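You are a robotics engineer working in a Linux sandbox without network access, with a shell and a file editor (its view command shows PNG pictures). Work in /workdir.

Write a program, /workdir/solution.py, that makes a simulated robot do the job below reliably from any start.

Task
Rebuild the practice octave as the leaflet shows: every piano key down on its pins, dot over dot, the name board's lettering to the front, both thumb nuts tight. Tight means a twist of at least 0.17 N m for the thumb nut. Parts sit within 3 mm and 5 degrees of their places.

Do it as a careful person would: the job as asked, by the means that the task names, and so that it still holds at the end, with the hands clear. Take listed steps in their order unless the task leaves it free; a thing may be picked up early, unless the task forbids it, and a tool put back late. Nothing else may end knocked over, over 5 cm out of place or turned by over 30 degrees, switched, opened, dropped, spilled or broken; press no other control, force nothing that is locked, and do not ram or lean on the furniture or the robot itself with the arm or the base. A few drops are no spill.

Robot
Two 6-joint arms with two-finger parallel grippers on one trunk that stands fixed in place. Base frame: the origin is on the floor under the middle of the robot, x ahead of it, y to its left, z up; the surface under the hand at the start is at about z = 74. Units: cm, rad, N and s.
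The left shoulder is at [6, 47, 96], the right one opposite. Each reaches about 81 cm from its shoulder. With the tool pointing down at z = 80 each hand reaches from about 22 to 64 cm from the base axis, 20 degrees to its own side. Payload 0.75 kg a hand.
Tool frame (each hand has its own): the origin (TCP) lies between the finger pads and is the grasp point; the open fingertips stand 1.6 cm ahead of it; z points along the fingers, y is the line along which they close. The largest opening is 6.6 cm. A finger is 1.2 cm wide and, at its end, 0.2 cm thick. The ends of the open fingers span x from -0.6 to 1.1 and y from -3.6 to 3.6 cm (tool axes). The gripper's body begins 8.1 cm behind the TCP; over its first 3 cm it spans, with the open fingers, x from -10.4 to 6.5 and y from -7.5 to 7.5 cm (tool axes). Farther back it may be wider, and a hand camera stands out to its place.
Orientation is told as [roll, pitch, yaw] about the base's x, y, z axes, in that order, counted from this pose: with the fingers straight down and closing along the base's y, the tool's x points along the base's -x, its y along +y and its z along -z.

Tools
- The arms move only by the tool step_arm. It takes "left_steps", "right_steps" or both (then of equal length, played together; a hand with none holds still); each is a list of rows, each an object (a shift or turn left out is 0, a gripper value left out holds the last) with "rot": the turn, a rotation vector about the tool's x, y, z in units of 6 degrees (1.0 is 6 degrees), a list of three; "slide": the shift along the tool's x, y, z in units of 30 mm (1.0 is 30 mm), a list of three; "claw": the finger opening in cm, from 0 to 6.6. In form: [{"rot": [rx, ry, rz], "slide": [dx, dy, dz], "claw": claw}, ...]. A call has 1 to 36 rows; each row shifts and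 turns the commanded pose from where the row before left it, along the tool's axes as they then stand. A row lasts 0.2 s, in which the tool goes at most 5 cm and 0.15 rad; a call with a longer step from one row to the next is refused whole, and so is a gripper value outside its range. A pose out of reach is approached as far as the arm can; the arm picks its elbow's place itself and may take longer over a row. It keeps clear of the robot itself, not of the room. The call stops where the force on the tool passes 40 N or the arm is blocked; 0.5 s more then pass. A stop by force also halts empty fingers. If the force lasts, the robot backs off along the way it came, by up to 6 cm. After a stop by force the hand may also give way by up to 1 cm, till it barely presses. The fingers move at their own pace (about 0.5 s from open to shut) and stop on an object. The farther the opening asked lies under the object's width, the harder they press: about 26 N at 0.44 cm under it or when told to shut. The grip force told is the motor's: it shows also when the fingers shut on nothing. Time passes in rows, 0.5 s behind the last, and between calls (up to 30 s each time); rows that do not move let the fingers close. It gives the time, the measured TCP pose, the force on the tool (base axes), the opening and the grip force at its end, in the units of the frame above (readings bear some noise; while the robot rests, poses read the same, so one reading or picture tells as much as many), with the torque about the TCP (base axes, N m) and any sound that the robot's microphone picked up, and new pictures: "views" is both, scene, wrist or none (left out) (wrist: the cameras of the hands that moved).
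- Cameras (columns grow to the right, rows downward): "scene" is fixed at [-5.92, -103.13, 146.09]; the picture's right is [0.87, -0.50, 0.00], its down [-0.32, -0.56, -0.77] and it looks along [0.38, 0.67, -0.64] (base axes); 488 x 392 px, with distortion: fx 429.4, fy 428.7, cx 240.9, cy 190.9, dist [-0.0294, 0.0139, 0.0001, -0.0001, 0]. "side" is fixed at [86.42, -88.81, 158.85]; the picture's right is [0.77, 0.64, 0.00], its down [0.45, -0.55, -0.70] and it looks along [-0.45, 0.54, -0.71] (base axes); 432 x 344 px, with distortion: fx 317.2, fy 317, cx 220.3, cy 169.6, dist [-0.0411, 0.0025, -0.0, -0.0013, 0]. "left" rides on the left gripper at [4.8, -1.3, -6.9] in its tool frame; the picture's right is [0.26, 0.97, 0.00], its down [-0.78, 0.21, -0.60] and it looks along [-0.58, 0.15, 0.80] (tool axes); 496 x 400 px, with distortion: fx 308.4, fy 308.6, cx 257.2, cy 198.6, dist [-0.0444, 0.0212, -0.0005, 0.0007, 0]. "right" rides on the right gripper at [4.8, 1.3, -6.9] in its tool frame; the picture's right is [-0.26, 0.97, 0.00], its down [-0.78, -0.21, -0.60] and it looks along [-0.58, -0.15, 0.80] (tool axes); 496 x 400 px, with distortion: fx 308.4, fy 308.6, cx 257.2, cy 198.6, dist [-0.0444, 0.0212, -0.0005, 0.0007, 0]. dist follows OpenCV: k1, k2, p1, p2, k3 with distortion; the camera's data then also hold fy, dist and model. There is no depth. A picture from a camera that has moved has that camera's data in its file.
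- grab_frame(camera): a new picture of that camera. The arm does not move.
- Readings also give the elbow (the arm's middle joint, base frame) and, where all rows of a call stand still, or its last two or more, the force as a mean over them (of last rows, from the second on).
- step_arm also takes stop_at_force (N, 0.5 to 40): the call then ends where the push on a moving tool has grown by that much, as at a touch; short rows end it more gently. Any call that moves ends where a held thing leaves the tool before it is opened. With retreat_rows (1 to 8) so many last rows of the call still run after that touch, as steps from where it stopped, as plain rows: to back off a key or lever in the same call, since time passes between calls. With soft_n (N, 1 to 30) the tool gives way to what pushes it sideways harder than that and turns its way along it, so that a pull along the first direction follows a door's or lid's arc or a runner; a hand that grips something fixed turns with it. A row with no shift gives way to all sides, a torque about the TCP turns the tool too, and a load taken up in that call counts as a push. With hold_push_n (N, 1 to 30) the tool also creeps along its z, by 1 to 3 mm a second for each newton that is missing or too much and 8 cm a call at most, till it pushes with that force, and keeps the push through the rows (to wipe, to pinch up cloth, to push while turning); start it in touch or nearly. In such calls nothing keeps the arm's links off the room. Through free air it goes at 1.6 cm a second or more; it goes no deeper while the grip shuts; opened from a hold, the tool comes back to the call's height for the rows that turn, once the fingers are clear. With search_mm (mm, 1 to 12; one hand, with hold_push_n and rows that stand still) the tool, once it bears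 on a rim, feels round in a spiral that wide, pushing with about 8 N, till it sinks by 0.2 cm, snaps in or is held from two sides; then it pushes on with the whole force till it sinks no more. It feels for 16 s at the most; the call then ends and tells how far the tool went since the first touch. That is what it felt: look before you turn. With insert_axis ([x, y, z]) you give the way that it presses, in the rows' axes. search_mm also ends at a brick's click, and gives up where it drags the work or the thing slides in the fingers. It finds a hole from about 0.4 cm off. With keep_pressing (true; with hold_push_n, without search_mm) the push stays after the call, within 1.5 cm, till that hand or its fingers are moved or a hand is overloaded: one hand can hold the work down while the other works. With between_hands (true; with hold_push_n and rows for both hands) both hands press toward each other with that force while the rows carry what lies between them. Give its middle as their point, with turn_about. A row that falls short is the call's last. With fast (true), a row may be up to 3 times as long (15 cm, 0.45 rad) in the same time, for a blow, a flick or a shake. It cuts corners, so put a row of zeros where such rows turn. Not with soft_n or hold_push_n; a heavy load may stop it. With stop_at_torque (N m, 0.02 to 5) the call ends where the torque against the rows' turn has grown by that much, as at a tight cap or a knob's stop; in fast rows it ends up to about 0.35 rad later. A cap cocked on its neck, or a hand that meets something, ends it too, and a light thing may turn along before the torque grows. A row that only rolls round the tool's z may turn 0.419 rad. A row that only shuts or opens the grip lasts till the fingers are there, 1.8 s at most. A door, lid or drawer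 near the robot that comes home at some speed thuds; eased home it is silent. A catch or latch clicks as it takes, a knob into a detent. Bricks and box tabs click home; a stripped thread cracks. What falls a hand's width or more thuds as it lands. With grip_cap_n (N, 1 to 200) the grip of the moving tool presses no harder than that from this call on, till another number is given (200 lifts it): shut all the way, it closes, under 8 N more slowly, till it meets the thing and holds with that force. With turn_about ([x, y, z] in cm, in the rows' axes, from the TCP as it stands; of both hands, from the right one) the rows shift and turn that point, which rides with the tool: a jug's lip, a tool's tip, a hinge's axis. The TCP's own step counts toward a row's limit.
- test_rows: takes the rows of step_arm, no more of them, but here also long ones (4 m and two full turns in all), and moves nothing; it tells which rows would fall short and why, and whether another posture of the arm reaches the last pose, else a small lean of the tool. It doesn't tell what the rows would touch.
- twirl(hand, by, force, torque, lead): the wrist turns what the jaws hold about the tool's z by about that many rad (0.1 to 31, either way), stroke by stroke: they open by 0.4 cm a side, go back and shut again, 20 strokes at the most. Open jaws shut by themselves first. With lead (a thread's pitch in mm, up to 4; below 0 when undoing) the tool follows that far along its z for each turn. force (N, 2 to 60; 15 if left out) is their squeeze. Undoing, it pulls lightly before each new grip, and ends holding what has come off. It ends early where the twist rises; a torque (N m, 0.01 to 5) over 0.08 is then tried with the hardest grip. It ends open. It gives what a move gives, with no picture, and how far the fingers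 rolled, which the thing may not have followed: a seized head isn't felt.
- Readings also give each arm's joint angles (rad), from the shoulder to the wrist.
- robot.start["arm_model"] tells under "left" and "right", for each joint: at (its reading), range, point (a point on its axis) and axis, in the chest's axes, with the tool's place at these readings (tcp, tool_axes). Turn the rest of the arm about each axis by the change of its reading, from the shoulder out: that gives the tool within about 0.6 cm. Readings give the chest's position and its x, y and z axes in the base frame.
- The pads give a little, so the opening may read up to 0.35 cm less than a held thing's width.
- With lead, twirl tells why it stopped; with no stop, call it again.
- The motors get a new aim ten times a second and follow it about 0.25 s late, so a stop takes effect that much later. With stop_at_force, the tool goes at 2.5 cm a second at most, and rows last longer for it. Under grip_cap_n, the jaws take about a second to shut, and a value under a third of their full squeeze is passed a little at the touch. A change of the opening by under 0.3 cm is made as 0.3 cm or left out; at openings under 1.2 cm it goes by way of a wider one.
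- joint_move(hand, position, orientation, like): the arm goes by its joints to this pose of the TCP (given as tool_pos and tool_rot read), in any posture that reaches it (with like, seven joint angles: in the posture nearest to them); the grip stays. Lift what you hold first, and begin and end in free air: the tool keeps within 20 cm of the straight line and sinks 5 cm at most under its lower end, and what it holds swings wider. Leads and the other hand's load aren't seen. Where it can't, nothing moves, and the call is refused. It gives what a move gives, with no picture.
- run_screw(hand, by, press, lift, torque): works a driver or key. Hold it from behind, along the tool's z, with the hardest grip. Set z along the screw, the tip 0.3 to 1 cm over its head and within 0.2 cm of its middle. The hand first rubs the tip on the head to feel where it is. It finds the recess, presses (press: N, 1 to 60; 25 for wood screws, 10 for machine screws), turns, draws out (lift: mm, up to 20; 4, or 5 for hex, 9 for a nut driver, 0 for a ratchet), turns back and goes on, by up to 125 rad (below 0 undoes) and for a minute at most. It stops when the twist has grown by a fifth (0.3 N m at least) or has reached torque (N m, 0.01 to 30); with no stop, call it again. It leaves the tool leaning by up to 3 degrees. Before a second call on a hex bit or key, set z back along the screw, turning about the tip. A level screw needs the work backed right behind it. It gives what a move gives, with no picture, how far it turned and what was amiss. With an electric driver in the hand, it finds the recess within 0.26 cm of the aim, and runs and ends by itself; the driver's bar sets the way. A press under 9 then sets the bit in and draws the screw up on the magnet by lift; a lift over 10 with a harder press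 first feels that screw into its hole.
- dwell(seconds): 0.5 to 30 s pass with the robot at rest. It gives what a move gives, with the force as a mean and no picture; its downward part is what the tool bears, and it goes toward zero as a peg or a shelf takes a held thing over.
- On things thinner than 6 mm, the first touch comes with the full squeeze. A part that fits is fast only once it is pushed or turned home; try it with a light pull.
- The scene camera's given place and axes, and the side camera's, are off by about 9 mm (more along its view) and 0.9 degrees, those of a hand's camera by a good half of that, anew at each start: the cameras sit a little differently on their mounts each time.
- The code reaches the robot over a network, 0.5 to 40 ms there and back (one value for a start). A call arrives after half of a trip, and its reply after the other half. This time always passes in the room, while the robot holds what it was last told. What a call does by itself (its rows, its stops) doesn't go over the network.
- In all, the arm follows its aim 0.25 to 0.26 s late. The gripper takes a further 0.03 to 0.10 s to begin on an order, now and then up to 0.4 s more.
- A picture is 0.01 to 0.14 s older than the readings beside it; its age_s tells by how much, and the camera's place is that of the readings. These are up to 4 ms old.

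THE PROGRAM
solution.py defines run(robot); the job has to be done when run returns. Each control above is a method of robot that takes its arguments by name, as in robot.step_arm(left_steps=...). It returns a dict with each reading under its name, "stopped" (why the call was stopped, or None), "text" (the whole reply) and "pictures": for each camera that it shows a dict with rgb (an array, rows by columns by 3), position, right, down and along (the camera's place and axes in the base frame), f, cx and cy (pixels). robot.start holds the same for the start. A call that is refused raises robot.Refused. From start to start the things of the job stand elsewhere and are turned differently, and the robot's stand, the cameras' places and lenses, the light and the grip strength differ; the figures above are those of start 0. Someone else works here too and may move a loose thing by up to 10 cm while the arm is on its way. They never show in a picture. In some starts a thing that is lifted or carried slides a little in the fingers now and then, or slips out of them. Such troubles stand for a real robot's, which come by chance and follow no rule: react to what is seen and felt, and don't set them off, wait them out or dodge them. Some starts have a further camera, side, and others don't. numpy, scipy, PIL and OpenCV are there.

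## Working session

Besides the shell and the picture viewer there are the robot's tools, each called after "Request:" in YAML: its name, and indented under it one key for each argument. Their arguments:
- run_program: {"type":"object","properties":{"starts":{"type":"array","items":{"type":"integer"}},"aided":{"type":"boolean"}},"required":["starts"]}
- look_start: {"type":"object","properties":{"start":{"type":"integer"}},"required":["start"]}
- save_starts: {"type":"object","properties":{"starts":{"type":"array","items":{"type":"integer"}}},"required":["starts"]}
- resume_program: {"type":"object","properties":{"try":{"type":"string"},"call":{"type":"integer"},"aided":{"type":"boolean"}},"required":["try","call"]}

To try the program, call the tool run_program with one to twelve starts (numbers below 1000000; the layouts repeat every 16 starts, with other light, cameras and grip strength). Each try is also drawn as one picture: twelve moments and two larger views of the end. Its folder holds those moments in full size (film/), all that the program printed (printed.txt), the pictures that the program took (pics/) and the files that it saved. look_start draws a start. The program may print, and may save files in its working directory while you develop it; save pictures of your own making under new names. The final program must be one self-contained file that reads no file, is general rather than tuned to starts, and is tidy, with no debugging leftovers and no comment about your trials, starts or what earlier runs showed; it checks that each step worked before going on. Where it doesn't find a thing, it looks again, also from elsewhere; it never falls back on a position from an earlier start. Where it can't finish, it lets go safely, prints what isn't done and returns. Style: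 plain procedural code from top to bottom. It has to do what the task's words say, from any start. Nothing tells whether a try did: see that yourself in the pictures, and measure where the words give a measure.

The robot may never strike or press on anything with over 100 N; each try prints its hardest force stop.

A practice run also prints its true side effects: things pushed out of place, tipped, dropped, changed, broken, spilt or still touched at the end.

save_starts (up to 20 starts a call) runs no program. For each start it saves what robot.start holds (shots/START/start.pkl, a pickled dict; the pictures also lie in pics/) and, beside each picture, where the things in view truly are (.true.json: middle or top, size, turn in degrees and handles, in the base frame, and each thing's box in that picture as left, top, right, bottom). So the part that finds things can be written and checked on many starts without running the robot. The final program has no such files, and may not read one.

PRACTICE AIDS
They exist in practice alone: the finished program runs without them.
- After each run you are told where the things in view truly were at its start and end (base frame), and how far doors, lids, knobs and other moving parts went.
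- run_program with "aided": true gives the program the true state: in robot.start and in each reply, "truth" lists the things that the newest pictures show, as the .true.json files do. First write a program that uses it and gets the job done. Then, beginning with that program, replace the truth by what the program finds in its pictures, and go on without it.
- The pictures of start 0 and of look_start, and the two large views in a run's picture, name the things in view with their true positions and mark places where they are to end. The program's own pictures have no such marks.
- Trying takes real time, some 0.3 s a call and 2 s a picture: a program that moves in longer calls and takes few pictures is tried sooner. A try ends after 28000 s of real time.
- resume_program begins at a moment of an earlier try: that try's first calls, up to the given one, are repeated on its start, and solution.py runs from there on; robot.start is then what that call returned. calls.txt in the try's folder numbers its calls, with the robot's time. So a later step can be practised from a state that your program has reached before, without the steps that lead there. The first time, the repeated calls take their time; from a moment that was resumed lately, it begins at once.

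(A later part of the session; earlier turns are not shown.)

```bash
cd /workdir; cat src/a_geo.py src/b_fing.py src/b_parts.py
```

```text
import itertools

import cv2
import numpy as np
from scipy.optimize import linear_sum_assignment
from scipy.spatial import ConvexHull
from scipy.spatial.transform import Rotation


class Record:
    def __init__(self, **fields):
        self.__dict__.update(fields)


class Setback(Exception):
    """A step did not work out."""


# ---------------------------------------------------------------- poses (4 x 4, cm)

X, Y, Z = np.eye(3)
DOWN = np.diag([-1.0, 1.0, -1.0])


def turn(vector):
    return cv2.Rodrigues(np.array(vector, float))[0]


def turn_vector(matrix):
    return Rotation.from_matrix(matrix).as_rotvec()


def pose(position=(0, 0, 0), matrix=np.eye(3)):
    result = np.eye(4)
    result[:3, :3], result[:3, 3] = matrix, position
    return result


def inverse(a):
    return pose(-a[:3, :3].T @ a[:3, 3], a[:3, :3].T)


def apply(a, points):
    return np.asarray(points) @ a[:3, :3].T + a[:3, 3]


def twist(six):
    return pose(six[:3], turn(six[3:]))


def flat_pose(x, y, z, yaw):
    return pose((x, y, z), turn(Z * yaw))


def yaw_of(a):
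    return np.arctan2(a[1, 0], a[0, 0])


def untwist(a):
    return np.r_[a[:3, 3], turn_vector(a[:3, :3])]


def shifted(a, shift):
    return a + pose(shift) - np.eye(4)


def gap(a, b):
    """Shift and turn from pose a to pose b, in the axes that both are given in."""
    return np.r_[b[:3, 3] - a[:3, 3], turn_vector(b[:3, :3] @ a[:3, :3].T)]


def nudged(a, six):
    return pose(a[:3, 3] + six[:3], turn(six[3:]) @ a[:3, :3])


def norm(vector):
    return float(np.linalg.norm(vector))


# ---------------------------------------------------------------- shapes made of convex solids

PAINTS = {  # of faces that look up
    "table": (86, 118, 95), "board": (182, 170, 113), "wood": (195, 198, 135), "white": (220, 263, 245),
    "black": (62, 70, 65), "mahogany": (101, 80, 67), "felt": (74, 107, 83), "steel": (195, 185, 135),
    "brass": (143, 136, 74), "hole": (62, 60, 42), "finger": (58, 62, 60), "shelf": (72, 82, 82),
    "red": (202, 88, 79), "orange": (222, 159, 79), "yellow": (221, 252, 88), "green": (80, 179, 93),
    "teal": (72, 190, 187), "blue": (74, 121, 224), "purple": (121, 91, 181), "pink": (222, 175, 210),
}
PAINT = {name: number for number, name in enumerate(PAINTS)}
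LOG_PAINTS = np.log(np.array(list(PAINTS.values())) + 15.0)


def solid(points, paint, traced=True):
    """A convex solid; only the edges of traced solids are sought in pictures."""
    return Record(points=np.array(points, float), paint=PAINT[paint], traced=traced)


def box(xs, ys, zs, paint, traced=True):
    return solid(list(itertools.product(xs, ys, zs)), paint, traced)


def rod(x, y, radius, zs, paint, sides=12, traced=True):
    angles = (np.arange(sides) + 0.5) * 2 * np.pi / sides
    radius = radius * (1 + 3.3 / sides ** 2)
    return solid([(x + radius * np.cos(a), y + radius * np.sin(a), z) for z in zs for a in angles], paint, traced)


def padded(rows, length):
    return rows[np.minimum(np.arange(length), len(rows) - 1)]


def shape(solids):
    """Packs solids into arrays of corners, face planes and edges."""
    all_planes, edges, faces = [], [], []
    for number, item in enumerate(solids):
        planes = ConvexHull(item.points).equations
        planes = planes[np.unique(planes.round(4) + 0.0, axis=0, return_index=True)[1]]
        on_face = np.abs(item.points @ planes[:, :3].T + planes[:, 3]) < 1e-4
        all_planes.append(padded(planes, 18))
        for i, j in itertools.combinations(range(len(planes)), 2) if item.traced else ():
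            shared = np.flatnonzero(on_face[:, i] & on_face[:, j])
            if len(shared) == 2:
                edges.append((number, *shared))
                faces.append((planes[i], planes[j]))
    corners = np.array([padded(item.points, 32) for item in solids])
    edges, faces = np.array(edges, int).reshape(-1, 3), np.array(faces).reshape(-1, 2, 4)
    return Record(corners=corners, planes=np.array(all_planes), paint=np.array([item.paint for item in solids]),
                  edges=edges, ends=corners[edges[:, :1], edges[:, 1:]], faces=faces,
                  sharp=(faces[:, 0, :3] * faces[:, 1, :3]).sum(1) < 0.68,
                  low=corners.min((0, 1)), high=corners.max((0, 1)))


def finger_solids(opening, margin=0.0):
    """The two tapered fingers in the tool's frame, grown by a margin."""
    solids = []
    for side in (1, -1):
        tip = itertools.product((-0.204 - margin, 0.803 + margin), (-0.006 - margin, 0.162 + margin), (1.627 + margin,))
        root = itertools.product((-2.452 - margin, 2.027 + margin), (0.622 - margin, 2.949 + margin), (-4.6,))
        solids.append(solid([(x, side * (opening / 2 + y), z) for x, y, z in (*tip, *root)], "finger"))
    return solids


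def finger_mask(opening):
    """What the fingers and their rounded roots hide from the hand's camera."""
    profile = ((2.1, -4.3), (2.9, -4.7), (3.25, -5.4), (3.1, -6.4), (-2.6, -4.3), (-3.2, -6.4))
    roots = [solid([(x, side * (opening / 2 + y), z) for x, z in profile for y in (0.55, 3.1)], "finger")
             for side in (1, -1)]
    return shape(finger_solids(opening, 0.05) + roots)


# ---------------------------------------------------------------- the octave: x to the back, y to the left, z up

TABLE = 74.0
SHELF, SHELF_EDGE = 83.3, 18.3
SHADE = 0.13  # the lowest edge of a thing is lost in its own shadow
BOARD = 1.7
KEY_BED = BOARD + 1.15
BALANCE_X = 15.2
WHITE_KEYS = {"red": 0.49, "orange": 0.0, "yellow": -0.49, "green": 0.49, "teal": 0.165, "blue": -0.165,
              "purple": -0.49, "pink": 0.0}  # dot colour: how far the tail lies off the head's middle
WHITE_YS = (3.5 - np.arange(8)) * 2.35
BLACK_YS = (7.285, 4.465, 0.335, -2.35, -5.037)
SIDE_Y = 10.74
STUD_X, STUD_FOOT, STUD_TOP = 21.0, BOARD + 3.9, BOARD + 6.03


def frame_solids():
    solids = [box((-1.37, 26.5), (-11.89, 11.89), (SHADE, BOARD), "board"),
              box((14.75, 15.65), (-9.33, 9.33), (BOARD, KEY_BED), "board"),
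              box((23.25, 25.55), (-9.42, 9.42), (BOARD, BOARD + 1.03), "board"),
              box((23.27, 25.53), (-9.4, 9.4), (BOARD + 1.03, BOARD + 1.05), "felt")]
    for (colour, tail), y in zip(WHITE_KEYS.items(), WHITE_YS):
        solids.append(rod(1.0, y, 0.8, (BOARD - 0.02, BOARD + 0.005), colour, 16))
    fronts = [(3.0, y, 0.7, y + tail) for tail, y in zip(WHITE_KEYS.values(), WHITE_YS)]
    for x, y, felt, tail_y in fronts + [(6.8, y, 0.6, y) for y in BLACK_YS]:
        solids += [rod(x, y, felt, (BOARD, BOARD + 0.08), "felt", 16),
                   rod(x, y, 0.17, (BOARD + 0.08, BOARD + 1.45), "steel"),
                   rod(BALANCE_X, tail_y, 0.177, (KEY_BED, BOARD + 3.75), "steel")]
    for side in (1, -1):
        post = (side * 9.57, side * 11.91)
        solids += [rod(x, side * SIDE_Y, 0.3, (BOARD, BOARD + 0.91), "board") for x in (2.8, 9.8)]
        solids += [rod(-0.8, side * 8.0, 0.2, (BOARD, BOARD + 0.65), "steel"),
                   box((12.13, 14.27), post, (BOARD, BOARD + 3.2), "mahogany"),
                   box((12.13, 12.61), post, (BOARD + 3.2, BOARD + 5.78), "mahogany"),
                   box((13.79, 14.27), post, (BOARD + 3.2, BOARD + 5.78), "mahogany"),
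                   box((12.61, 13.79), (side * 11.22, post[1]), (BOARD + 3.2, BOARD + 5.78), "mahogany"),
                   box((19.82, 22.17), post, (BOARD, STUD_FOOT), "mahogany"),
                   rod(STUD_X, side * SIDE_Y, 0.27, (STUD_FOOT, STUD_TOP), "brass")]
    return solids


def mark(x, y, radius, z, paint):
    return rod(x, y, radius, (z - 0.02, z + 0.005), paint, 16 if radius > 0.5 else 12)


def white_key_solids(colour):
    y = WHITE_KEYS[colour]
    head = (-1.12, 1.12)
    tail = head if colour == "pink" else (y - 0.635, y + 0.635)
    return [box((-13, -8.48), head, (SHADE, 1.79), "wood"), box((-8.48, 13), tail, (SHADE, 1.79), "wood"),
            box((-13, -8.48), head, (1.79, 1.8), "white"), box((-8.48, -0.21), tail, (1.79, 1.8), "white"),
            mark(-11.17, 0, 0.79, 1.8, colour), mark(BALANCE_X - 13, y, 0.23, 1.79, "hole")]


def black_key_solids():
    sides = (-0.62, 0.62)
    cap = [(x, y, 1.8) for x in (-10.63, -2.85) for y in (-0.58, 0.58)]
    cap += [(x, y, 2.95) for x in (-10.09, -2.86) for y in (-0.505, 0.505)]
    return [box((-10.65, -2.85), sides, (SHADE, 0.83), "wood"), box((-2.85, 10.62), sides, (SHADE, 1.79), "wood"),
            box((-10.65, -2.85), sides, (0.83, 1.8), "black"), solid(cap, "black"), mark(-0.15, 0, 0.23, 1.79, "hole")]


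def cheek_solids():
    profile = ((-5.95, SHADE), (5.95, SHADE), (5.95, 4.4), (-2.97, 4.4), (-5.95, 2.98))
    return [solid([(x, y, z) for x, z in profile for y in (-1.185, 1.185)], "mahogany")]


def bar_solids(length, width, height, paint):
    return [box((-length / 2, length / 2), (-width / 2, width / 2), (SHADE, height), paint)]


def rail_solids():
    return bar_solids(23.8, 1.75, 1.2, "board") + [mark(x, 0, 0.34, 1.2, "hole") for x in (SIDE_Y, -SIDE_Y)]


def nut_solids():
    return [rod(0, 0, 1.235, (SHADE, 1.45), "brass", 16), mark(0, 0, 0.32, 1.45, "hole")]


def handling(width, depth, grips, spare_grips, heights):
    """How a kind of part is handled.

    It is held so deep, for its fitting at one of the grips along it. Over its place it clears the frame at the
    first height, clears its pins at the second and is let go at the third.
    """
    return dict(zip(("clear", "entry", "drop"), heights), width=width, depth=depth, grips=grips, spare_grips=spare_grips)


KEYS = ("white", "wide", "black")
KINDS = {
    "white": handling(1.27, 1.05, (4.5,), (2.5, 0.5, 6.5), (5.2, 3.3, 1.25)),
    "wide": handling(2.22, 1.05, (4.5,), (2.5, 0.5, 6.5), (5.2, 3.3, 1.25)),
    "black": handling(1.24, 1.05, (2.1,), (0.5, 4.0), (4.2, 3.3, 1.25)),
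    "cheek": handling(2.37, 1.05, (0.0, 2.0), (-1.5, 3.5), (6.3, 1.5, 0.1)),
    "strip": handling(1.08, 0.7, (0.0,), (-4.0, 4.0), (3.8, 1.9, 0.35)),
    "name": handling(1.02, 1.4, (0.0,), (-4.0, 4.0), (3.6, 2.95, 0.2)),
    "rail": handling(1.75, 0.85, (0.0,), (-4.0, 4.0), (3.4, 2.6, 0.15)),
    "nut": handling(2.47, 1.05, (0.0,), (), (2.2, 1.4, 0.6)),
}


def make_part(name, kind, solids, place=None, tail=0.0):
    """A part has its origin in the middle of its underside; place is where it belongs on the frame."""
    return Record(name=name, kind=kind, form=shape(solids), place=place, tail=tail, pose=None, holder=None,
                  fitted=False, **KINDS.get(kind, {}))


def make_platform():
    """The top of the robot's own stand, which serves as a shelf between the hands."""
    platform = make_part("platform", "fixed", [box((-20, SHELF_EDGE), (-59, 59), (77.3, SHELF), "shelf", False)])
    platform.pose = np.eye(4)
    return platform


def make_parts():
    """The parts in the leaflet's order."""
    across = np.pi / 2
    parts = [make_part(colour + " key", "wide" if colour == "pink" else "white", white_key_solids(colour),
                       flat_pose(13.0, y, KEY_BED, 0), WHITE_KEYS[colour]) for colour, y in zip(WHITE_KEYS, WHITE_YS)]
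    parts += [make_part("black key", "black", black_key_solids(), flat_pose(15.35, y, KEY_BED, 0)) for y in BLACK_YS]
    parts += [make_part("cheek block", "cheek", cheek_solids(), flat_pose(6.0, y, BOARD, 0)) for y in (SIDE_Y, -SIDE_Y)]
    parts += [make_part("front strip", "strip", bar_solids(23.8, 1.08, 2.15, "mahogany"), flat_pose(-0.8, 0, BOARD, across)),
              make_part("name board", "name", bar_solids(22.16, 1.02, 3.35, "black"), flat_pose(13.2, 0, BOARD + 3.2, across)),
              make_part("rail", "rail", rail_solids(), flat_pose(STUD_X, 0, STUD_FOOT, across))]
    parts += [make_part("thumb nut", "nut", nut_solids(), flat_pose(STUD_X, y, STUD_FOOT + 1.2, 0)) for y in (SIDE_Y, -SIDE_Y)]
    return parts
```

```bash
cd /workdir; cat src/c_vis.py src/d_arm.py src/e_fit.py
```

```text
# ---------------------------------------------------------------- matching shapes to pictures

def to_pixels(picture, flat):
    """Pixels of points on the camera's plane z = 1."""
    x, y = flat[..., 0], flat[..., 1]
    k1, k2, p1, p2, k3 = picture.get("dist", np.zeros(5))
    r = np.minimum(x * x + y * y, 2.5)
    scale = 1 + r * (k1 + r * (k2 + r * k3))
    column = picture["f"] * (x * scale + 2 * p1 * x * y + p2 * (r + 2 * x * x)) + picture["cx"]
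    row = picture.get("fy", picture["f"]) * (y * scale + p1 * (r + 2 * y * y) + 2 * p2 * x * y) + picture["cy"]
    return column.astype(np.float32), row.astype(np.float32)


def colours_at(picture, flat):
    """Colours at a two-dimensional array of such points, and which of them lie in the picture."""
    column, row = to_pixels(picture, flat)
    height, width = picture["rgb"].shape[:2]
    inside = (column > 2) & (column < width - 3) & (row > 2) & (row < height - 3)
    return cv2.remap(picture["rgb"].astype(np.float32), column, row, cv2.INTER_LINEAR), inside


def cast(bodies, flat):
    """Depth, paint, face normal and body of what each ray meets first; bodies are (shape, pose in camera)."""
    corners = np.concatenate([apply(a, form.corners) for form, a in bodies])
    planes = np.concatenate([form.planes @ inverse(a) for form, a in bodies])
    paints = np.concatenate([form.paint for form, a in bodies])
    owners = np.concatenate([np.full(len(form.paint), n) for n, (form, a) in enumerate(bodies)])
    outline = corners[..., :2] / np.maximum(corners[..., 2:], 1e-3)
    crosses = (corners[..., 2].min(1) < 1e-3)[:, None]
    low, high = np.where(crosses, -9, outline.min(1)), np.where(crosses, 9, outline.max(1))
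    near = ((flat[:, :1] > low[:, 0]) & (flat[:, :1] < high[:, 0])
            & (flat[:, 1:] > low[:, 1]) & (flat[:, 1:] < high[:, 1]))
    ray, item = np.nonzero(near)
    tested = planes[item]
    slope = tested[..., 0] * flat[ray, :1] + tested[..., 1] * flat[ray, 1:] + tested[..., 2]
    depth = -tested[..., 3] / np.where(np.abs(slope) < 1e-9, 1e-9, slope)
    entries = np.where(slope < 0, depth, -np.inf)
    entry, face = entries.max(1), entries.argmax(1)
    hits = np.flatnonzero((entry > 0) & (entry < np.where(slope >= 0, depth, np.inf).min(1)))
    hits = hits[np.argsort(entry[hits])]
    hits = hits[np.unique(ray[hits], return_index=True)[1]]
    met = Record(depth=np.full(len(flat), 999.0), paint=np.full(len(flat), PAINT["table"]),
                 normal=np.zeros((len(flat), 3)), body=np.full(len(flat), -1))
    met.depth[ray[hits]], met.paint[ray[hits]] = entry[hits], paints[item[hits]]
    met.normal[ray[hits]], met.body[ray[hits]] = tested[hits, face[hits], :3], owners[item[hits]]
    return met


def edge_points(form, a, spacing):
    """Points in the camera's frame along those edges of a shape that face it, evenly spaced in the picture."""
    facing = form.faces @ inverse(a)[:, 3] > 0
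    chosen = np.flatnonzero(np.where(form.sharp, facing.any(1), facing[:, 0] != facing[:, 1]))
    ends = apply(a, form.ends[chosen])
    walls = np.array([[1, 0, 0.9], [-1, 0, 0.9], [0, 1, 0.72], [0, -1, 0.72], [0, 0, 1]])
    first, last = ends[:, 0] @ walls.T - 0.2, ends[:, 1] @ walls.T - 0.2
    crossing = first / np.where(np.abs(first - last) < 1e-9, 1e-9, first - last)
    begin = np.where(first < 0, np.where(last < 0, 2, crossing), 0).max(1)
    end = np.where(last < 0, crossing, 1).min(1)
    kept = begin < end
    chosen, ends, begin, end = chosen[kept], ends[kept], begin[kept], end[kept]
    along = ends[:, 1] - ends[:, 0]
    p, q = ends[:, 0] + begin[:, None] * along, ends[:, 0] + end[:, None] * along
    span = q[:, :2] / q[:, 2:] - p[:, :2] / p[:, 2:]
    length = np.linalg.norm(span, axis=1)
    counts = (np.minimum(2 * length / spacing, length / spacing + 1.5) + (chosen * 0.618) % 1).astype(int)
    edge = np.repeat(np.arange(len(counts)), counts)
    share = (np.arange(len(edge)) - np.repeat(np.cumsum(counts) - counts, counts) + 0.5) / counts[edge]
    share = share * p[edge, 2] / (share * p[edge, 2] + (1 - share) * q[edge, 2])
    across = np.c_[-span[edge, 1], span[edge, 0]] / length[edge, None]
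    return p[edge] + share[:, None] * (q - p)[edge], across, chosen[edge]


def find_edges(picture, bodies, sought, reach, up, spacing=6.0, masks=()):
    """For points on the visible edges of the sought bodies: the likeliest edges in the picture across them."""
    pixel = 1 / picture["f"]
    found = [edge_points(*bodies[n], spacing * pixel) for n in sought]
    points, across, edge = (np.concatenate(column) for column in zip(*found))
    body = np.concatenate([np.full(len(item[0]), n) for n, item in zip(sought, found)])
    flat, count = points[:, :2] / points[:, 2:], len(points)
    met = cast(bodies, np.concatenate([flat - 1.6 * pixel * across, flat + 1.6 * pixel * across, flat]))
    one, two = slice(0, count), slice(count, 2 * count)
    paints = LOG_PAINTS[met.paint]
    aslant = np.where(met.body < 0, 0, 1 - np.clip(met.normal @ up, 0, 1))
    paints -= (0.29 * aslant * (paints.mean(1) - 3.3))[:, None]
    change = paints[two] - paints[one]
    differs = np.abs(change).max(1) > 0.2
    bends = (met.normal[one] * met.normal[two]).sum(1) < 0.75
    steps = np.abs(met.depth[one] - met.depth[two]) > 0.04 * points[:, 2]
    keep = (met.depth[2 * count:] > points[:, 2] - 0.08) & (differs | bends | steps)
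    keep &= (met.body[one] == body) | (met.body[two] == body)
    if len(masks):
        keep &= cast(masks, flat).depth > points[:, 2]
    change = change[keep]
    seen = Record(points=points[keep], across=across[keep], flat=flat[keep], body=body[keep], edge=edge[keep],
                  clear=differs[keep], outline=(met.body[one] != met.body[two])[keep], offsets=np.zeros((keep.sum(), 4)), odds=np.zeros((keep.sum(), 4)),
                  inside=np.zeros(keep.sum(), bool))
    if not keep.any():
        return seen

    stations = np.arange(-reach - 3, reach + 4)
    line = seen.flat[:, None] + stations[:, None] * pixel * seen.across[:, None]
    sideways = (seen.across[:, ::-1] * [pixel, -pixel])[:, None]
    profile, inside = colours_at(picture, line)
    for side in (-1.3, 1.3):
        profile += colours_at(picture, line + side * sideways)[0]
    profile /= 3
    slope = np.linalg.norm(profile[:, 4:-2] - profile[:, 2:-4], axis=2)
    logs = np.log(profile + 15)
    step = (logs[:, 5:-1] + logs[:, 6:] - logs[:, 1:-5] - logs[:, :-6]) / 2
    miss = step - change[:, None]
    spread = (0.22 ** 2 * np.ones((3, 3)) + 0.06 ** 2 * np.eye(3)
              + 0.35 ** 2 * change[:, :, None] * change[:, None, :])
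    likeness = np.exp(-0.4 * np.einsum("nsi,nij,nsj->ns", miss, np.linalg.inv(spread), miss, optimize=True))
    contrast = (slope / (profile[:, 3:-3].mean(2) + 25)) ** 2
    odds = (likeness + 0.01) * contrast / (contrast + 0.2 ** 2) * (inside[:, :-6] & inside[:, 6:])
    odds[:, 1:-1] *= (slope[:, 1:-1] >= slope[:, :-2]) & (slope[:, 1:-1] > slope[:, 2:])
    best = 1 + np.argsort(-odds[:, 1:-1], axis=1)[:, :4]
    before, peak, after = (np.take_along_axis(slope, best + k, 1) for k in (-1, 0, 1))
    seen.offsets = best - reach + np.clip(0.5 * (after - before) / (np.abs(2 * peak - before - after) + 1e-6), -1, 1)
    seen.odds = np.take_along_axis(odds, best, 1) * np.where(seen.clear, 1.0, 0.35)[:, None]
    seen.inside = inside[:, reach] & inside[:, reach + 6]
    return seen


def assign(seen, moved, blur):
    """Residuals and weights of edge points that have moved so many pixels, for a given uncertainty."""
    miss = seen.offsets - moved[:, None]
    odds = seen.odds * np.exp(-0.5 * (miss / blur) ** 2)
    total = odds.sum(1) + 1e-9
    return (odds * miss).sum(1) / total, total / (total + 0.08)


def edge_jacobian(points, across, focal, a):
    """Pixels across the edges per unit of a twist in the frame a (a pose in the camera's frame)."""
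    slope = focal * np.c_[across, -(across * points[:, :2]).sum(1) / points[:, 2]] / points[:, 2:]
    return np.c_[slope @ a[:3, :3], np.cross(points - a[:3, 3], slope) @ a[:3, :3]]


# ---------------------------------------------------------------- the arms

UPPER_ARM, FOREARM, HAND, ELBOW_LEAN = 30.594, 30.0, 20.0, 0.1974
REACH = UPPER_ARM + FOREARM - 0.15
JOINT_LOW = np.array([-2.0, -1.2, 0.0, -2.2, 0.25, -3.0])
JOINT_HIGH = np.array([2.0, 1.21, 2.9, 2.2, 2.15, 3.0])
FRICTION = np.array([0.0029, 0.005, 0.0075, 0.0024, 0.0026, 0.003])
TOUCH = 4.0  # N; friction alone shows less than this upward


def tool_poses(arm, q):
    """Tool poses for rows of six joint angles."""
    upper, fore = q[:, 1] + ELBOW_LEAN, q[:, 1] + q[:, 2]
    out = UPPER_ARM * np.sin(upper) + FOREARM * np.sin(fore)
    wrist = np.c_[out * np.cos(q[:, 0]), out * np.sin(q[:, 0]), UPPER_ARM * np.cos(upper) + FOREARM * np.cos(fore)]
    poses = np.tile(np.eye(4), (len(q), 1, 1))
    poses[:, :3, :3] = (Rotation.from_euler("ZY", np.c_[q[:, 0], fore]) * Rotation.from_euler("ZYZ", q[:, 3:])).as_matrix()
    poses[:, :3, 3] = arm.shoulder + wrist + HAND * poses[:, :3, 2]
    return poses


def wrists(arm, poses):
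    return poses[:, :3, 3] - HAND * poses[:, :3, 2] - arm.shoulder


def joints_for(arm, poses):
    """Joint angles for these tool poses; a wrist that is too far out is drawn in."""
    poses = np.reshape(poses, (-1, 4, 4))
    wrist = wrists(arm, poses)
    span = np.clip(np.linalg.norm(wrist, axis=1), 1.0, UPPER_ARM + FOREARM - 0.01)
    line = np.arctan2(np.hypot(wrist[:, 0], wrist[:, 1]), wrist[:, 2])
    upper = line - np.arccos((span ** 2 + UPPER_ARM ** 2 - FOREARM ** 2) / (2 * span * UPPER_ARM))
    fore = line + np.arccos((span ** 2 + FOREARM ** 2 - UPPER_ARM ** 2) / (2 * span * FOREARM))
    heading = np.arctan2(wrist[:, 1], wrist[:, 0])
    rest = Rotation.from_euler("ZY", np.c_[heading, fore]).inv().as_matrix() @ poses[:, :3, :3]
    return np.c_[heading, upper - ELBOW_LEAN, fore - upper + ELBOW_LEAN, np.arctan2(rest[:, 1, 2], rest[:, 0, 2]),
                 np.arccos(np.clip(rest[:, 2, 2], -1, 1)), np.arctan2(rest[:, 2, 1], -rest[:, 2, 0])]


def spare_reach(arm, poses):
    """How many cm each pose lies inside the arm's reach; below zero where a joint cannot take it."""
    poses = np.reshape(poses, (-1, 4, 4))
    q = joints_for(arm, poses) - arm.offsets
    room = np.minimum(q - JOINT_LOW, JOINT_HIGH - q).min(1)
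    return np.minimum(REACH - np.linalg.norm(wrists(arm, poses), axis=1), 40 * room)


def hand_pose(position, yaw=0.0, pitch=0.0, roll=0.0):
    return pose(position, Rotation.from_euler("xyz", [roll, pitch, yaw]).as_matrix() @ DOWN)


def lean_and_yaw(arm, a):
    """A tool pose as a lean from straight down and a yaw, the latter counted as the wrist is wound."""
    axis = np.cross(-Z, a[:3, 2])
    lean = axis / max(norm(axis), 1e-9) * np.arctan2(norm(axis), -a[2, 2])
    upright = turn(-lean) @ a[:3, :3] @ DOWN
    q = joints_for(arm, a)[0]
    wound = q[0] - q[5] - q[3] * np.cos(q[4])
    return lean, wound + (np.arctan2(upright[1, 0], upright[0, 0]) - wound + np.pi) % (2 * np.pi) - np.pi


def route(arm, stations, pace=1.0):
    """Poses, one a row, on straight lines through the stations."""
    poses = []
    for a, b in zip(stations, stations[1:]):
        (lean, yaw), (next_lean, next_yaw) = lean_and_yaw(arm, a), lean_and_yaw(arm, b)
        angle = np.hypot(norm(next_lean - lean), next_yaw - yaw)
        count = int(max(norm(b[:3, 3] - a[:3, 3]) / 3.6, angle / 0.115) / pace) + 1
        for share in np.arange(1, count + 1) / count:
            matrix = turn(lean + share * (next_lean - lean)) @ turn(Z * (yaw + share * (next_yaw - yaw))) @ DOWN
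            poses.append(pose(a[:3, 3] + share * (b[:3, 3] - a[:3, 3]), matrix))
    return np.array(poses)


def sag(q):
    """How far the arm's own weight draws each joint past its aim."""
    fore = q[:, 1] + q[:, 2]
    hand = np.sin(fore) * np.cos(q[:, 4]) + np.cos(fore) * np.sin(q[:, 4]) * np.cos(q[:, 3])
    levers = np.c_[np.sin(q[:, 1] + ELBOW_LEAN), np.sin(fore), hand]
    return levers @ np.array([[0, 0.0163, 0, 0, 0, 0], [0, 0.0149, 0.0063, 0, 0, 0], [0, 0.0044, 0.0065, 0, 0, 0]])


def make_arm(reply, side):
    """offsets are the errors of the joints' readings; trim is what the last picture added to them."""
    shoulder = np.add(reply["chest position"], reply["arm_model"][side]["point"][1])
    return Record(side=side, sign=1 if side == "left" else -1, shoulder=shoulder, offsets=np.zeros(6), trim=np.eye(4),
                  aim=None, mount=None, held=None)


def read_arms(bench, reply):
    """Takes in the readings of a reply; arm.pose is where the tool truly is, as far as is known."""
    bench.reply = reply
    for arm in bench.arms:
        roll, pitch, yaw = reply[arm.side + "_tool_rot"]
        arm.read = hand_pose(reply[arm.side + "_tool_pos"], yaw, pitch, roll)
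        arm.joints = joints_for(arm, arm.read)[0]
        arm.pose = arm.trim @ tool_poses(arm, arm.joints[None] + arm.offsets)[0]
        arm.opening = max(reply[arm.side + "_grip_width"], 0.0)
        if arm.aim is None:
            arm.aim = tool_poses(arm, arm.joints - sag(arm.joints[None]))[0]
        if arm.held:
            arm.held.pose = arm.pose @ arm.held.grip


def rows_to(arm, aims):
    """Rows that take the commanded pose through the aims."""
    rows = []
    for aim in aims:
        whole = untwist(inverse(arm.aim) @ aim)
        for left in range(int(max(norm(whole[:3]) / 4.9, norm(whole[3:]) / 0.147)) + 1, 0, -1):
            step = untwist(inverse(arm.aim) @ aim) / left
            rows.append({"slide": (step[:3] / 3).tolist(), "rot": (step[3:] / np.radians(6)).tolist()})
            arm.aim = arm.aim @ twist(step)
    return rows


def play(bench, arm, rows, **options):
    """Plays rows; tells whether they ran to their end."""
    for first in range(0, len(rows), 36):
        read_arms(bench, bench.robot.step_arm(**{arm.side + "_steps": rows[first:first + 36]}, **options))
        if bench.reply["stopped"]:
            arm.aim = arm.read
            return False
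    return True


def bearing(bench, arm):
    """How hard the hand bears down on something."""
    return bench.reply[arm.side + "_contact_force"][2]


def move(bench, arm, *stations, claw=None, pace=1.0, free=True, **options):
    """Moves through true tool poses and tells whether nothing stopped it.

    Each joint is led by its sag and its friction, and the latter is taken back at the end. After a move
    through free air, what is left of the error corrects the idea of where the commanded pose lies.
    """
    path = inverse(arm.trim) @ np.array([arm.pose, *route(arm, [arm.pose, *stations], pace)])
    q = joints_for(arm, path) - arm.offsets
    droop = sag(q[1:])
    friction = FRICTION + 0.63 * np.abs(droop) * (np.arange(6) == 1)
    led = q[1:] - droop + friction * np.clip(np.diff(q, axis=0) / 0.001, -1, 1)
    rows = rows_to(arm, tool_poses(arm, np.vstack([led, led[-1], led[-1], q[-1] - droop[-1]])))
    if claw is not None:
        rows[0]["claw"] = claw
    ended = play(bench, arm, rows, **options)
    if ended and free and bearing(bench, arm) < TOUCH:
        error = gap(tool_poses(arm, q[-1:])[0], arm.read)
        usual = np.repeat([0.2, 0.006], 3)
        arm.aim = nudged(arm.aim, error - 0.7 * np.clip(error, -usual, usual))
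    return ended


def arrive(bench, arm, target, within=0.08, **options):
    """Moves to a pose in free air, and again till it is met; tells how far off it stays."""
    for _ in range(4):
        if not move(bench, arm, target, **options) or bearing(bench, arm) > TOUCH:
            raise Setback("the hand met something")
        error = gap(target, arm.pose)
        miss = max(norm(error[:2]), abs(error[2]) / 2.2, 12 * norm(error[3:]))
        if miss < within:
            break
    return miss


def set_fingers(bench, arm, opening):
    play(bench, arm, [{"claw": float(np.clip(opening, 0, 6.6))}])


# ---------------------------------------------------------------- fitting cameras and things to pictures

WIDE = ((40, 18), (28, 12), (18, 7), (10, 4), (6, 2), (4, 1))  # pixels: how far to seek edges, and how sure they are
MEDIUM, FINE = WIDE[2:], WIDE[4:]
OFFSET_SPREAD = np.array([0.025, 0.012, 0.012, 0.05, 0.02, 0.03])
CAMERA_SPREAD = np.array([0.15, 0.15, 0.15, 0.004, 0.004, 0.004])


def lying(a, shift, yaw):
    """The spread of the pose a where it can only slide and turn on a level top."""
    upward = np.arange(3) == np.abs(a[2, :3]).argmax()
    return np.r_[np.where(upward, 1e-3, shift), np.where(upward, yaw, 1e-4)]


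def take_shot(bench, arm):
    """The picture of this hand's camera in the last reply."""
    return Record(picture=bench.reply["pictures"][arm.side], arm=arm, joints=arm.joints, opening=arm.opening,
                  fingers=finger_mask(arm.opening), slack=np.zeros(6))


def camera_pose(shot):
    return tool_poses(shot.arm, shot.joints[None] + shot.arm.offsets)[0] @ shot.arm.mount @ twist(shot.slack)


def camera_jacobian(shot):
    """The camera's twist per unit of each joint's offset."""
    poses = tool_poses(shot.arm, shot.joints + shot.arm.offsets + 1e-4 * np.eye(7, 6, -1)) @ shot.arm.mount
    return np.array([untwist(inverse(poses[0]) @ a) for a in poses[1:]]).T / 1e-4


def in_view(form, a):
    corners = apply(a, list(itertools.product(*zip(form.low, form.high))))
    walls = np.array([[1, 0, 0.9], [-1, 0, 0.9], [0, 1, 0.72], [0, -1, 0.72]])
    return (corners @ walls.T > 0).any(0).all()


def bodies_in(shot, things):
    """Those of the things that may show in a shot, and their shapes and poses in the camera's frame."""
    view = inverse(camera_pose(shot))
    placed = {thing: inverse(shot.arm.mount) @ thing.grip if thing.holder is shot.arm else view @ thing.pose
              for thing in things if thing.pose is not None}
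    shown = [thing for thing, a in placed.items() if in_view(thing.form, a)]
    return shown, [(thing.form, placed[thing]) for thing in shown]


def refine(shots, things, spreads, schedule, arms=(), slack=CAMERA_SPREAD):
    """Shifts the cameras, the things named in spreads and the arms' joint offsets till the edges match.

    Gives for each thing the number of its clear edge points, and the share of them that were found,
    lengthwise or crosswise, whichever is less.
    """
    unknowns = [*arms, *shots, *spreads]
    columns = {unknown: np.arange(6) + 6 * n for n, unknown in enumerate(unknowns)}
    firmness = np.concatenate([OFFSET_SPREAD] * len(arms) + [slack] * len(shots) + list(spreads.values())) ** -2.0
    strayed = np.concatenate([arm.offsets for arm in arms] + [shot.slack for shot in shots] + [np.zeros(6)] * len(spreads))
    for reach, blur in schedule:
        terms = []
        for shot in shots:
            shown, bodies = bodies_in(shot, things)
            if not shown:
                continue
            seen = find_edges(shot.picture, bodies, range(len(bodies)), reach, camera_pose(shot)[2, :3],
                              masks=[(shot.fingers, inverse(shot.arm.mount))])
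            focal = shot.picture["f"]
            standing = np.array([thing.holder is not shot.arm for thing in shown])[seen.body, None]
            blocks = {shot: -edge_jacobian(seen.points, seen.across, focal, np.eye(4)) * standing}
            if shot.arm in arms:
                blocks[shot.arm] = blocks[shot] @ camera_jacobian(shot)
            for n, thing in enumerate(shown):
                if thing in spreads:
                    blocks[thing] = edge_jacobian(seen.points, seen.across, focal, bodies[n][1]) * (seen.body == n)[:, None]
            terms.append((seen, shown, bodies, np.hstack(list(blocks.values())), np.concatenate([columns[k] for k in blocks])))
        step = np.zeros(len(firmness))
        for spread in np.geomspace(blur, blur / 2, 5):
            normal, pull = np.diag(firmness), -firmness * (strayed + step)
            for seen, shown, bodies, jacobian, where in terms:
                miss, seen.found = assign(seen, jacobian @ step[where], spread)
                weighted = jacobian.T * seen.found / (4 * spread ** 2 + 1)
                normal[np.ix_(where, where)] += weighted @ jacobian
                pull[where] += weighted @ miss
            step += np.linalg.solve(normal, pull)
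        strayed += step
        for arm in arms:
            arm.offsets = strayed[columns[arm]]
        for shot in shots:
            shot.slack = strayed[columns[shot]]
        for thing in spreads:
            thing.pose = thing.pose @ twist(step[columns[thing]])
            if thing.holder:
                thing.grip = thing.grip @ twist(step[columns[thing]])
    matches = {thing: Record(found=np.zeros(3), sought=np.zeros(3)) for thing in things}
    for seen, shown, bodies, jacobian, where in terms:
        for n, thing in enumerate(shown):
            own = (seen.body == n) & seen.clear & seen.inside
            ways = edge_jacobian(seen.points[own], seen.across[own], 1, bodies[n][1])[:, :3] ** 2
            ways /= ways.sum(1, keepdims=True)
            matches[thing].found += seen.found[own] @ ways
            matches[thing].sought += ways.sum(0)
    for match in matches.values():
        match.share, match.count = (match.found / (match.sought + 1))[:2].min(), match.sought.sum()
        match.overall = match.found.sum() / (match.count + 8)
        match.good = match.overall > 0.18 and ((match.found + 1) / (match.sought + 3))[:2].min() > 0.2
    return matches


def mount_in(shot):
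    """Where the hand's camera sits on the tool, from the fingers' edges in one of its pictures."""
    picture, fingers = shot.picture, shape(finger_solids(shot.opening))
    axes = Rotation.from_matrix(np.array([picture["right"], picture["down"], picture["along"]]).T).as_matrix()
    told = mount = inverse(tool_poses(shot.arm, shot.joints[None])[0]) @ pose(picture["position"], axes)
    firmness = np.diag(0.5 / np.repeat([0.4, 0.01], 3) ** 2)
    for reach, blur in ((45, 20), *WIDE[1:]):
        seen = find_edges(picture, [(fingers, inverse(mount))], [0], reach, axes[2], 4.0)
        useful = seen.outline & seen.inside & (apply(mount, seen.points)[:, 2] > -3.6)
        jacobian = -edge_jacobian(seen.points, seen.across, picture["f"], np.eye(4))
        strayed, step = untwist(inverse(told) @ mount), np.zeros(6)
        for spread in np.geomspace(blur, blur / 2, 8):
            miss, found = assign(seen, jacobian @ step, spread)
            weighted = jacobian.T * found * useful / (4 * max(spread, 0.7) ** 2)
            step += np.linalg.solve(weighted @ jacobian + firmness, weighted @ miss - firmness @ (strayed + step))
        mount = mount @ twist(step)
    return untwist(mount)
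```

```bash
cd /workdir; cat src/f_find.py src/g_survey.py src/i_start.py
```

```text
# ---------------------------------------------------------------- finding things on maps seen from above

CELL = 0.3
MAP_XS, MAP_YS = np.arange(-12, 110, CELL), np.arange(-108, 84, CELL)
WORKTOP = ((10, 86), (-84, 60))
TINT_AXES = np.array([[1, 1, 1], [1, -1, 0], [1, 1, -2]], np.float32) / np.array([[3], [1], [2]], np.float32)
TINT_SPREADS = {"table": (0.2, 0.04, 0.03), "white": (0.13, 0.04, 0.06), "black": (0.2, 0.035, 0.035),
                "mahogany": (0.2, 0.08, 0.06), "felt": (0.2, 0.05, 0.04), "wood": (0.14, 0.035, 0.05),
                "board": (0.17, 0.035, 0.05), "brass": (0.2, 0.04, 0.07)}


def open_pixels(shot):
    """Where a picture is not hidden by the fingers."""
    clear = np.ones(shot.picture["rgb"].shape[:2], np.float32)
    for corners in apply(inverse(shot.arm.mount), shot.fingers.corners):
        flat = corners[:, :2] / np.maximum(corners[:, 2:], 0.3)
        outline = flat * shot.picture["f"] + (shot.picture["cx"], shot.picture["cy"])
        cv2.fillConvexPoly(clear, cv2.convexHull(outline.astype(np.int32)), 0)
    return cv2.erode(clear, np.ones((11, 11)))


def raw_tints(shot):
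    """Brightness and two hues of each pixel."""
    return np.log(cv2.GaussianBlur(shot.picture["rgb"].astype(np.float32), (0, 0), 0.7) + 15) @ TINT_AXES.T


def commonest_hue(shots):
    hues = np.concatenate([raw_tints(shot)[open_pixels(shot) > 0][::7, 1:] for shot in shots])
    counts, first, second = np.histogram2d(*hues.T, 100, ((-0.8, 0.2), (-0.4, 0.6)))
    i, j = np.unravel_index(cv2.GaussianBlur(counts, (0, 0), 3).argmax(), counts.shape)
    return np.array([first[i], second[j]]) + 0.005


def tints(shot):
    """The picture's tints, evened out by those of the table in it."""
    tint, table = raw_tints(shot), TINT_AXES @ LOG_PAINTS[PAINT["table"]]
    levels = tint[(np.abs(tint[..., 1:] - shot.arm.table_hue).max(2) < 0.06) & (open_pixels(shot) > 0), 0]
    return (tint + table - np.r_[np.median(levels) if len(levels) > 500 else table[0], shot.arm.table_hue]).astype(np.float32)


def likeness(tint, paint):
    miss = (tint - TINT_AXES @ LOG_PAINTS[PAINT[paint]]) / TINT_SPREADS.get(paint, (0.2, 0.12, 0.14))
    return (1 / (1 + np.exp(np.minimum(0.5 * (miss ** 2).sum(-1), 30) - 3.5))).astype(np.float32)


def make_maps(shots, layers):
    """For each (height, paint): how much each cell at that height looks like the paint.

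    A cell counts as table if any shot shows the table through it.
    """
    total = np.zeros((len(layers), len(MAP_XS), len(MAP_YS)), np.float32)
    weight = total.copy()
    for shot in shots:
        tint, clear, camera = tints(shot), open_pixels(shot), camera_pose(shot)
        alike = {paint: likeness(tint, paint) for paint in {paint for height, paint in layers}}
        near = tuple(slice(*np.searchsorted(axis, (middle - 45, middle + 45))) for axis, middle in zip((MAP_XS, MAP_YS), camera[:2, 3]))
        xs, ys = np.meshgrid(MAP_XS[near[0]], MAP_YS[near[1]], indexing="ij")
        for level in {height for height, paint in layers}:
            points = apply(inverse(camera), np.dstack([xs, ys, np.full(xs.shape, level)]))
            pixels = to_pixels(shot.picture, points[..., :2] / np.maximum(points[..., 2:], 0.1))
            seen = cv2.remap(clear, *pixels, cv2.INTER_NEAREST)
            steep = seen * ((camera[2, 3] - level) / np.linalg.norm(points, axis=2)) ** 4
            for n, (height, paint) in enumerate(layers):
                if height == level:
                    value = cv2.remap(alike[paint], *pixels, cv2.INTER_LINEAR)
                    if paint == "table":
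                        total[n][near] = np.maximum(total[n][near], value * seen)
                        weight[n][near] = np.maximum(weight[n][near], seen)
                    else:
                        total[n][near] += value * steep
                        weight[n][near] += steep
    return (total + 0.004) / (weight + 0.01)


def stencil(form, rest):
    """Points on and around the top of a shape that lies in the pose rest: places, layers on the maps and weights."""
    corners = apply(rest, form.corners.reshape(-1, 3))
    spans = [np.linspace(low + 0.3, high - 0.3, min(int((high - low) / 1.2), 9) * 2 + 3)
             for low, high in zip(corners.min(0)[:2], corners.max(0)[:2])]
    points = np.array(list(itertools.product(*(np.r_[span[0] - 0.9, span, span[-1] + 0.9] for span in spans))))
    met = cast([(form, pose((0, 0, 9000), DOWN) @ rest)], points * [-1, 1] / (9000 - corners[:, 2].max()))
    inside = met.body == 0
    distance = np.linalg.norm(points[:, None] - points[inside], axis=2)
    heights = np.round((9000 - met.depth[inside][distance.argmin(1)] - 0.2) / 0.6) * 0.6 + 0.2
    around = ~inside & (distance.min(1) > 0.8)
    kept = inside | around
    layers = [(round(height, 1), list(PAINTS)[paint]) for height, paint in zip(heights[kept], met.paint[kept])]
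    weights = np.where(inside, 0.65 / inside.sum(), 0.35 / around.sum())
    return Record(points=points[kept], layers=layers, weights=weights[kept].astype(np.float32), rest=rest)


def search(shots, stencils, area, yaws, count):
    """For each stencil the best places in the area, as (score, pose)."""
    layers = sorted({layer for item in stencils for layer in item.layers})
    maps = make_maps(shots, layers)
    within = np.outer(*((axis > low) & (axis < high) for axis, (low, high) in zip((MAP_XS, MAP_YS), area)))
    results = []
    for item in stencils:
        numbers = np.array([layers.index(layer) for layer in item.layers])
        central = numbers[np.linalg.norm(item.points, axis=1) < 1.3]
        seeds = np.flatnonzero(within & (maps[[n for n in central if layers[n][1] != "table"]].max(0) > 0.41))
        scores = np.zeros((len(yaws), len(seeds)), np.float32)
        for n, yaw in enumerate(yaws):
            rows, columns = np.round(item.points @ turn(Z * yaw)[:2, :2].T / CELL).astype(int).T
            for jump, weight in zip(numbers * within.size + rows * len(MAP_YS) + columns, item.weights):
                scores[n] += weight * maps.ravel()[seeds + jump]
        places = np.c_[MAP_XS[seeds // len(MAP_YS)], MAP_YS[seeds % len(MAP_YS)]]
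        best, found = scores.max(0), []
        while len(found) < count and best.any():
            n = best.argmax()
            a = flat_pose(*places[n], 0, yaws[scores[:, n].argmax()])
            found.append((float(best[n]), a @ item.rest))
            best[(np.abs((places - places[n]) @ a[:2, :2]) < item.points.max(0) * [0.8, 1]).all(1)] = 0
        results.append(found)
    return results


# ---------------------------------------------------------------- the first look round

def find_frame(bench, arm, shots, area):
    """Finds the frame in one arm's shots and with it that arm's joint offsets; gives its pose, or None."""
    frame, pattern = bench.frame, stencil(bench.frame.form, pose(Z * TABLE))
    hits = [(*hit, shot) for shot in shots for hit in search([shot], [pattern], area, np.arange(-0.4, 0.41, 0.04), 1)[0]]
    hits.sort(key=lambda hit: -hit[0])
    for score, frame.pose, first in hits[:4]:
        arm.offsets = np.zeros(6)
        for shot in shots:
            shot.slack = np.zeros(6)
        for chosen in ([first], [hit[2] for hit in hits[:3]], shots):
            match = refine(chosen, [frame], {frame: lying(frame.pose, 10, 0.3)}, WIDE, [arm])[frame]
            if match.share < 0.35:
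                break
        else:
            return frame.pose
    return None


def join_arms(bench, seen):
    """Turns each arm about its shoulder till both see the frame in one place."""
    swings = [np.r_[np.cross(Z, a[:3, 3] - arm.shoulder)[:2], 25] for arm, a in zip(bench.arms, seen)]
    apart = gap(*seen)[[0, 1, 5]] * [1, 1, 25]
    angles = np.linalg.lstsq(np.c_[swings[0], -swings[1]], apart, rcond=None)[0]
    for arm, angle in zip(bench.arms, angles):
        arm.offsets = arm.offsets + angle * np.eye(6)[0]
    first = bench.arms[0]
    bench.frame.pose = pose(first.shoulder, turn(Z * angles[0])) @ pose(-first.shoulder) @ seen[0]


def footprint(form, a, margin=0.0):
    return cv2.convexHull(np.float32([corner[:2] + margin * np.array(side) for corner in apply(a, form.corners.reshape(-1, 3))
                                      for side in ((1, 0), (0, 1), (-1, 0), (0, -1))]))


def top_of(thing):
    return apply(thing.pose, thing.form.corners)[..., 2].max()


def taken(bench, part, a):
    """Whether a good share of the room that the part would fill in the pose a belongs to another thing."""
    own = footprint(part.form, a)
    return any(cv2.intersectConvexConvex(own, footprint(thing.form, thing.pose))[0] > 0.3 * cv2.contourArea(own)
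               and top_of(thing) > a[2, 3] + 0.5 for thing in bench.things
               if thing.pose is not None and thing not in (part, bench.platform))


def sample_tints(shots, things, part, points, normal):
    """Tints of points on one face of a part (NaN where hidden), from the shot that shows them best, and how well."""
    best, found = 0, None
    for shot in shots:
        shown, bodies = bodies_in(shot, things)
        if part in shown:
            a = bodies[shown.index(part)][1]
            places = apply(a, points)
            flat = places[:, :2] / np.maximum(places[:, 2:], 0.1)
            clear = cast(bodies + [(shot.fingers, inverse(shot.arm.mount))], flat).depth > places[:, 2] - 0.3
            clear &= colours_at(shot.picture, flat[None])[1][0]
            middle = places.mean(0)
            size = -(a[:3, :3] @ normal) @ middle / norm(middle) ** 2 * clear.mean() ** 2
            if size > best and clear.mean() > 0.6:
                best, found = size, cv2.remap(tints(shot), *to_pixels(shot.picture, flat[None]), cv2.INTER_LINEAR)[0]
                found[~clear] = np.nan
    return best, found


def dot_name(shots, things, key):
    """Which white key this is, by the colour of its dot; None where the dot does not show."""
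    ring = [(-11.17 + 0.55 * np.cos(angle), 0.55 * np.sin(angle), 1.8) for angle in np.arange(18) * np.pi / 9]
    beside = [(x, y, 1.8) for x in (-10.0, -9.7) for y in np.linspace(-0.75, 0.75, 6)]
    size, found = sample_tints(shots, things, key, ring + beside, Z)
    if size < 0.01:
        return None
    dot = found[:18] - np.nanmedian(found[18:], axis=0)
    dot = np.nanmedian(dot[np.argsort(-np.abs(dot).sum(1))[:12]], axis=0)
    known = (LOG_PAINTS[[PAINT[colour] for colour in WHITE_KEYS]] - LOG_PAINTS[PAINT["white"]]) @ TINT_AXES.T
    misses = [min(norm((dot - share * tint) * [0.4, 1, 1]) for share in (0.55, 0.7, 0.85, 1, 1.15)) for tint in known]
    return list(WHITE_KEYS)[np.argmin(misses)] + " key" if min(misses) < 0.2 else None


def lettered_side(shots, things, board):
    """On which side of its y axis the name board has its gold lettering: 1, -1, or None where neither side shows."""
    sides = []
    for side in (1, -1):
        points = [(x, side * 0.51, z) for x in np.linspace(-4.5, 4.5, 70) for z in np.linspace(1.2, 2.7, 10)]
        size, found = sample_tints(shots, things, board, points, Y * side)
        if size > 0.006:
            low, high = np.nanpercentile(found[:, 2], (20, 92))
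            sides.append((size, side if high - low > 0.1 else -side))
    return max(sides)[1] if sides else None


def best_shots(shots, point, count):
    """The shots that have the point nearest and well in view."""
    places = [apply(inverse(camera_pose(shot)), point) for shot in shots]
    costs = [norm(p) + 100 * (np.abs(p[:2]) > p[2] * np.array([0.7, 0.55])).any() for p in places]
    return [shots[n] for n in np.argsort(costs)[:count]]


def try_place(bench, shots, part, a):
    """Fits a part to the shots near the pose a; gives the share of its edges that were found."""
    part.pose = a
    chosen = [Record(**vars(shot)) for shot in best_shots(shots, a[:3, 3], 3)]
    return refine(chosen, [part, *near(bench, part, 3)], {part: lying(a, 1.0, 0.08)}, WIDE[3:])[part].share


def settle(bench, shots, part, a):
    """The same, with tries farther along the part where the first does not convince, and a cheek block both ways round."""
    best = (-1, a)
    for along in (0, 1.6, -1.6, 3.2, -3.2):
        for yaw in (0, np.pi) if part.kind == "cheek" else (0,):
            share = try_place(bench, shots, part, nudged(a @ pose(X * along), np.r_[0, 0, 0, Z * yaw]))
            best = max(best, (share, part.pose), key=lambda item: item[0])
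        if best[0] > 0.42 or part.kind == "nut":
            break
    share, part.pose = best
    return share


def near(bench, part, distance):
    outline = footprint(part.form, part.pose, distance)
    return [thing for thing in bench.things if thing is not part and thing.pose is not None
            and cv2.intersectConvexConvex(outline, footprint(thing.form, thing.pose))[0] > 0]


def locate(bench, shots, area, rests):
    """Seeks the parts whose place is not known; rests(part) gives the ways in which one may lie."""
    kinds = {part.kind: Record(**vars(part)) for part in bench.parts if part.pose is None}
    patterns = [(part, stencil(part.form, rest)) for part in kinds.values() for rest in rests(part)]
    results = search(shots, [item for part, item in patterns], area, np.arange(0, 2 * np.pi, 0.04), 14)
    hits = [(*hit, model) for (model, item), found in zip(patterns, results) for hit in found if hit[0] > 0.5]
    hits.sort(key=lambda hit: -hit[0])
    for score, a, model in hits + [hit for hit in hits if hit[2].kind == "white"][:8]:
        kin = ("white", "wide") if model.kind in ("white", "wide") else (model.kind,)
        wanted = [part for part in bench.parts if part.pose is None and part.kind in kin]
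        if not wanted or taken(bench, model, a):
            continue
        part = wanted[0]
        if len(kin) > 1:
            probe = Record(**vars(model))
            settle(bench, shots, probe, a)
            name = dot_name(shots, [probe, *near(bench, probe, 10)], probe)
            named = [key for key in wanted if key.name == name or (name is None and len(wanted) == 1)]
            if not named:
                continue
            part = named[0]
            a = probe.pose @ pose(Y * (model.tail - part.tail))
        if settle(bench, shots, part, a) < 0.25 or taken(bench, part, part.pose):
            part.pose = None
        elif part.kind == "name":
            side = lettered_side(shots, [part, *near(bench, part, 10)], part)
            part.pose = None if side is None else part.pose @ flat_pose(0, 0, 0, np.pi * (side < 0))


# ---------------------------------------------------------------- getting to know the bench

FIRST_VIEWS = {  # x, y, z, yaw and pitch of the tool
    "right": ((28, -60, 100, 0.26, 0.25), (48, -60, 99, 0.26, 0.15), (50, -42, 99, 0.26, 0.1), (28, -42, 100, 0.26, 0.25),
              (26, -26, 100, 0.26, 0.25), (46, -24, 98, 0.26, 0.05), (27, -9, 100, 0.26, 0.25)),
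    "left": ((28, 37, 100, -0.26, 0.25), (49, 34, 99, -0.26, 0.15), (46, 14, 98, -0.26, 0.05), (28, 21, 100, -0.26, 0.25),
             (27, 5, 100, -0.26, 0.25)),
}


def set_up(robot):
    bench = Record(robot=robot, arms=[make_arm(robot.start, side) for side in ("right", "left")], parts=make_parts(),
                   frame=make_part("frame", "fixed", frame_solids()), platform=make_platform(),
                   backdrop=np.full((len(MAP_XS), len(MAP_YS)), 99.0))
    bench.things = [bench.frame, bench.platform, *bench.parts]
    read_arms(bench, robot.start)
    return bench


def calibrate(bench):
    """Looks over the table with both hands, finds the frame and learns the errors of the joints and cameras."""
    shots, seen, area = [], [], ((14, 45), (-40, 12))
    for arm in bench.arms:
        make_way(bench, arm)
        own = []
        for x, y, z, yaw, pitch in FIRST_VIEWS[arm.side]:
            move(bench, arm, hand_pose((x, y, z), yaw, pitch), claw=6.6)
            own.append(snap(bench, arm))
        arm.mount = twist(np.median([mount_in(shot) for shot in own], axis=0))
        arm.table_hue = commonest_hue(own)
        shots += own
        if not seen:
            bench.frame.pose = find_frame(bench, arm, own[-3:], area)
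        frame = seen[0] if seen else bench.frame.pose
        if frame is None:
            raise Setback("the frame is not in sight")
        area, middle = [(value - 7, value + 7) for value in frame[:2, 3]], apply(frame, (12, 0, BOARD))
        close = own[-1:]
        for turned, slant in ((0, 0.5), (-1.0, 0.3), (1.2, 0.2)):
            close += view(bench, arm, middle, heading(arm, middle) + turned, distance=27, slant=slant)
        shots += close[1:]
        seen.append(find_frame(bench, arm, close, area))
        if seen[-1] is None:
            raise Setback("the frame is not in sight")
    join_arms(bench, seen)
    refine(shots, [bench.frame, bench.platform], {bench.frame: lying(bench.frame.pose, 10, 0.3)}, MEDIUM, bench.arms)
    return shots


def upright(part):
    return [pose(Z * TABLE)]


def survey(bench):
    shots = calibrate(bench)
    locate(bench, shots, WORKTOP, upright)
    spreads = {thing: lying(thing.pose, 1, 0.1) for thing in [bench.frame, *bench.parts] if thing.pose is not None}
    refine(shots, bench.things, spreads, FINE, bench.arms)
    bench.backdrop = find_backdrop(shots)
    bench.shots = shots
```

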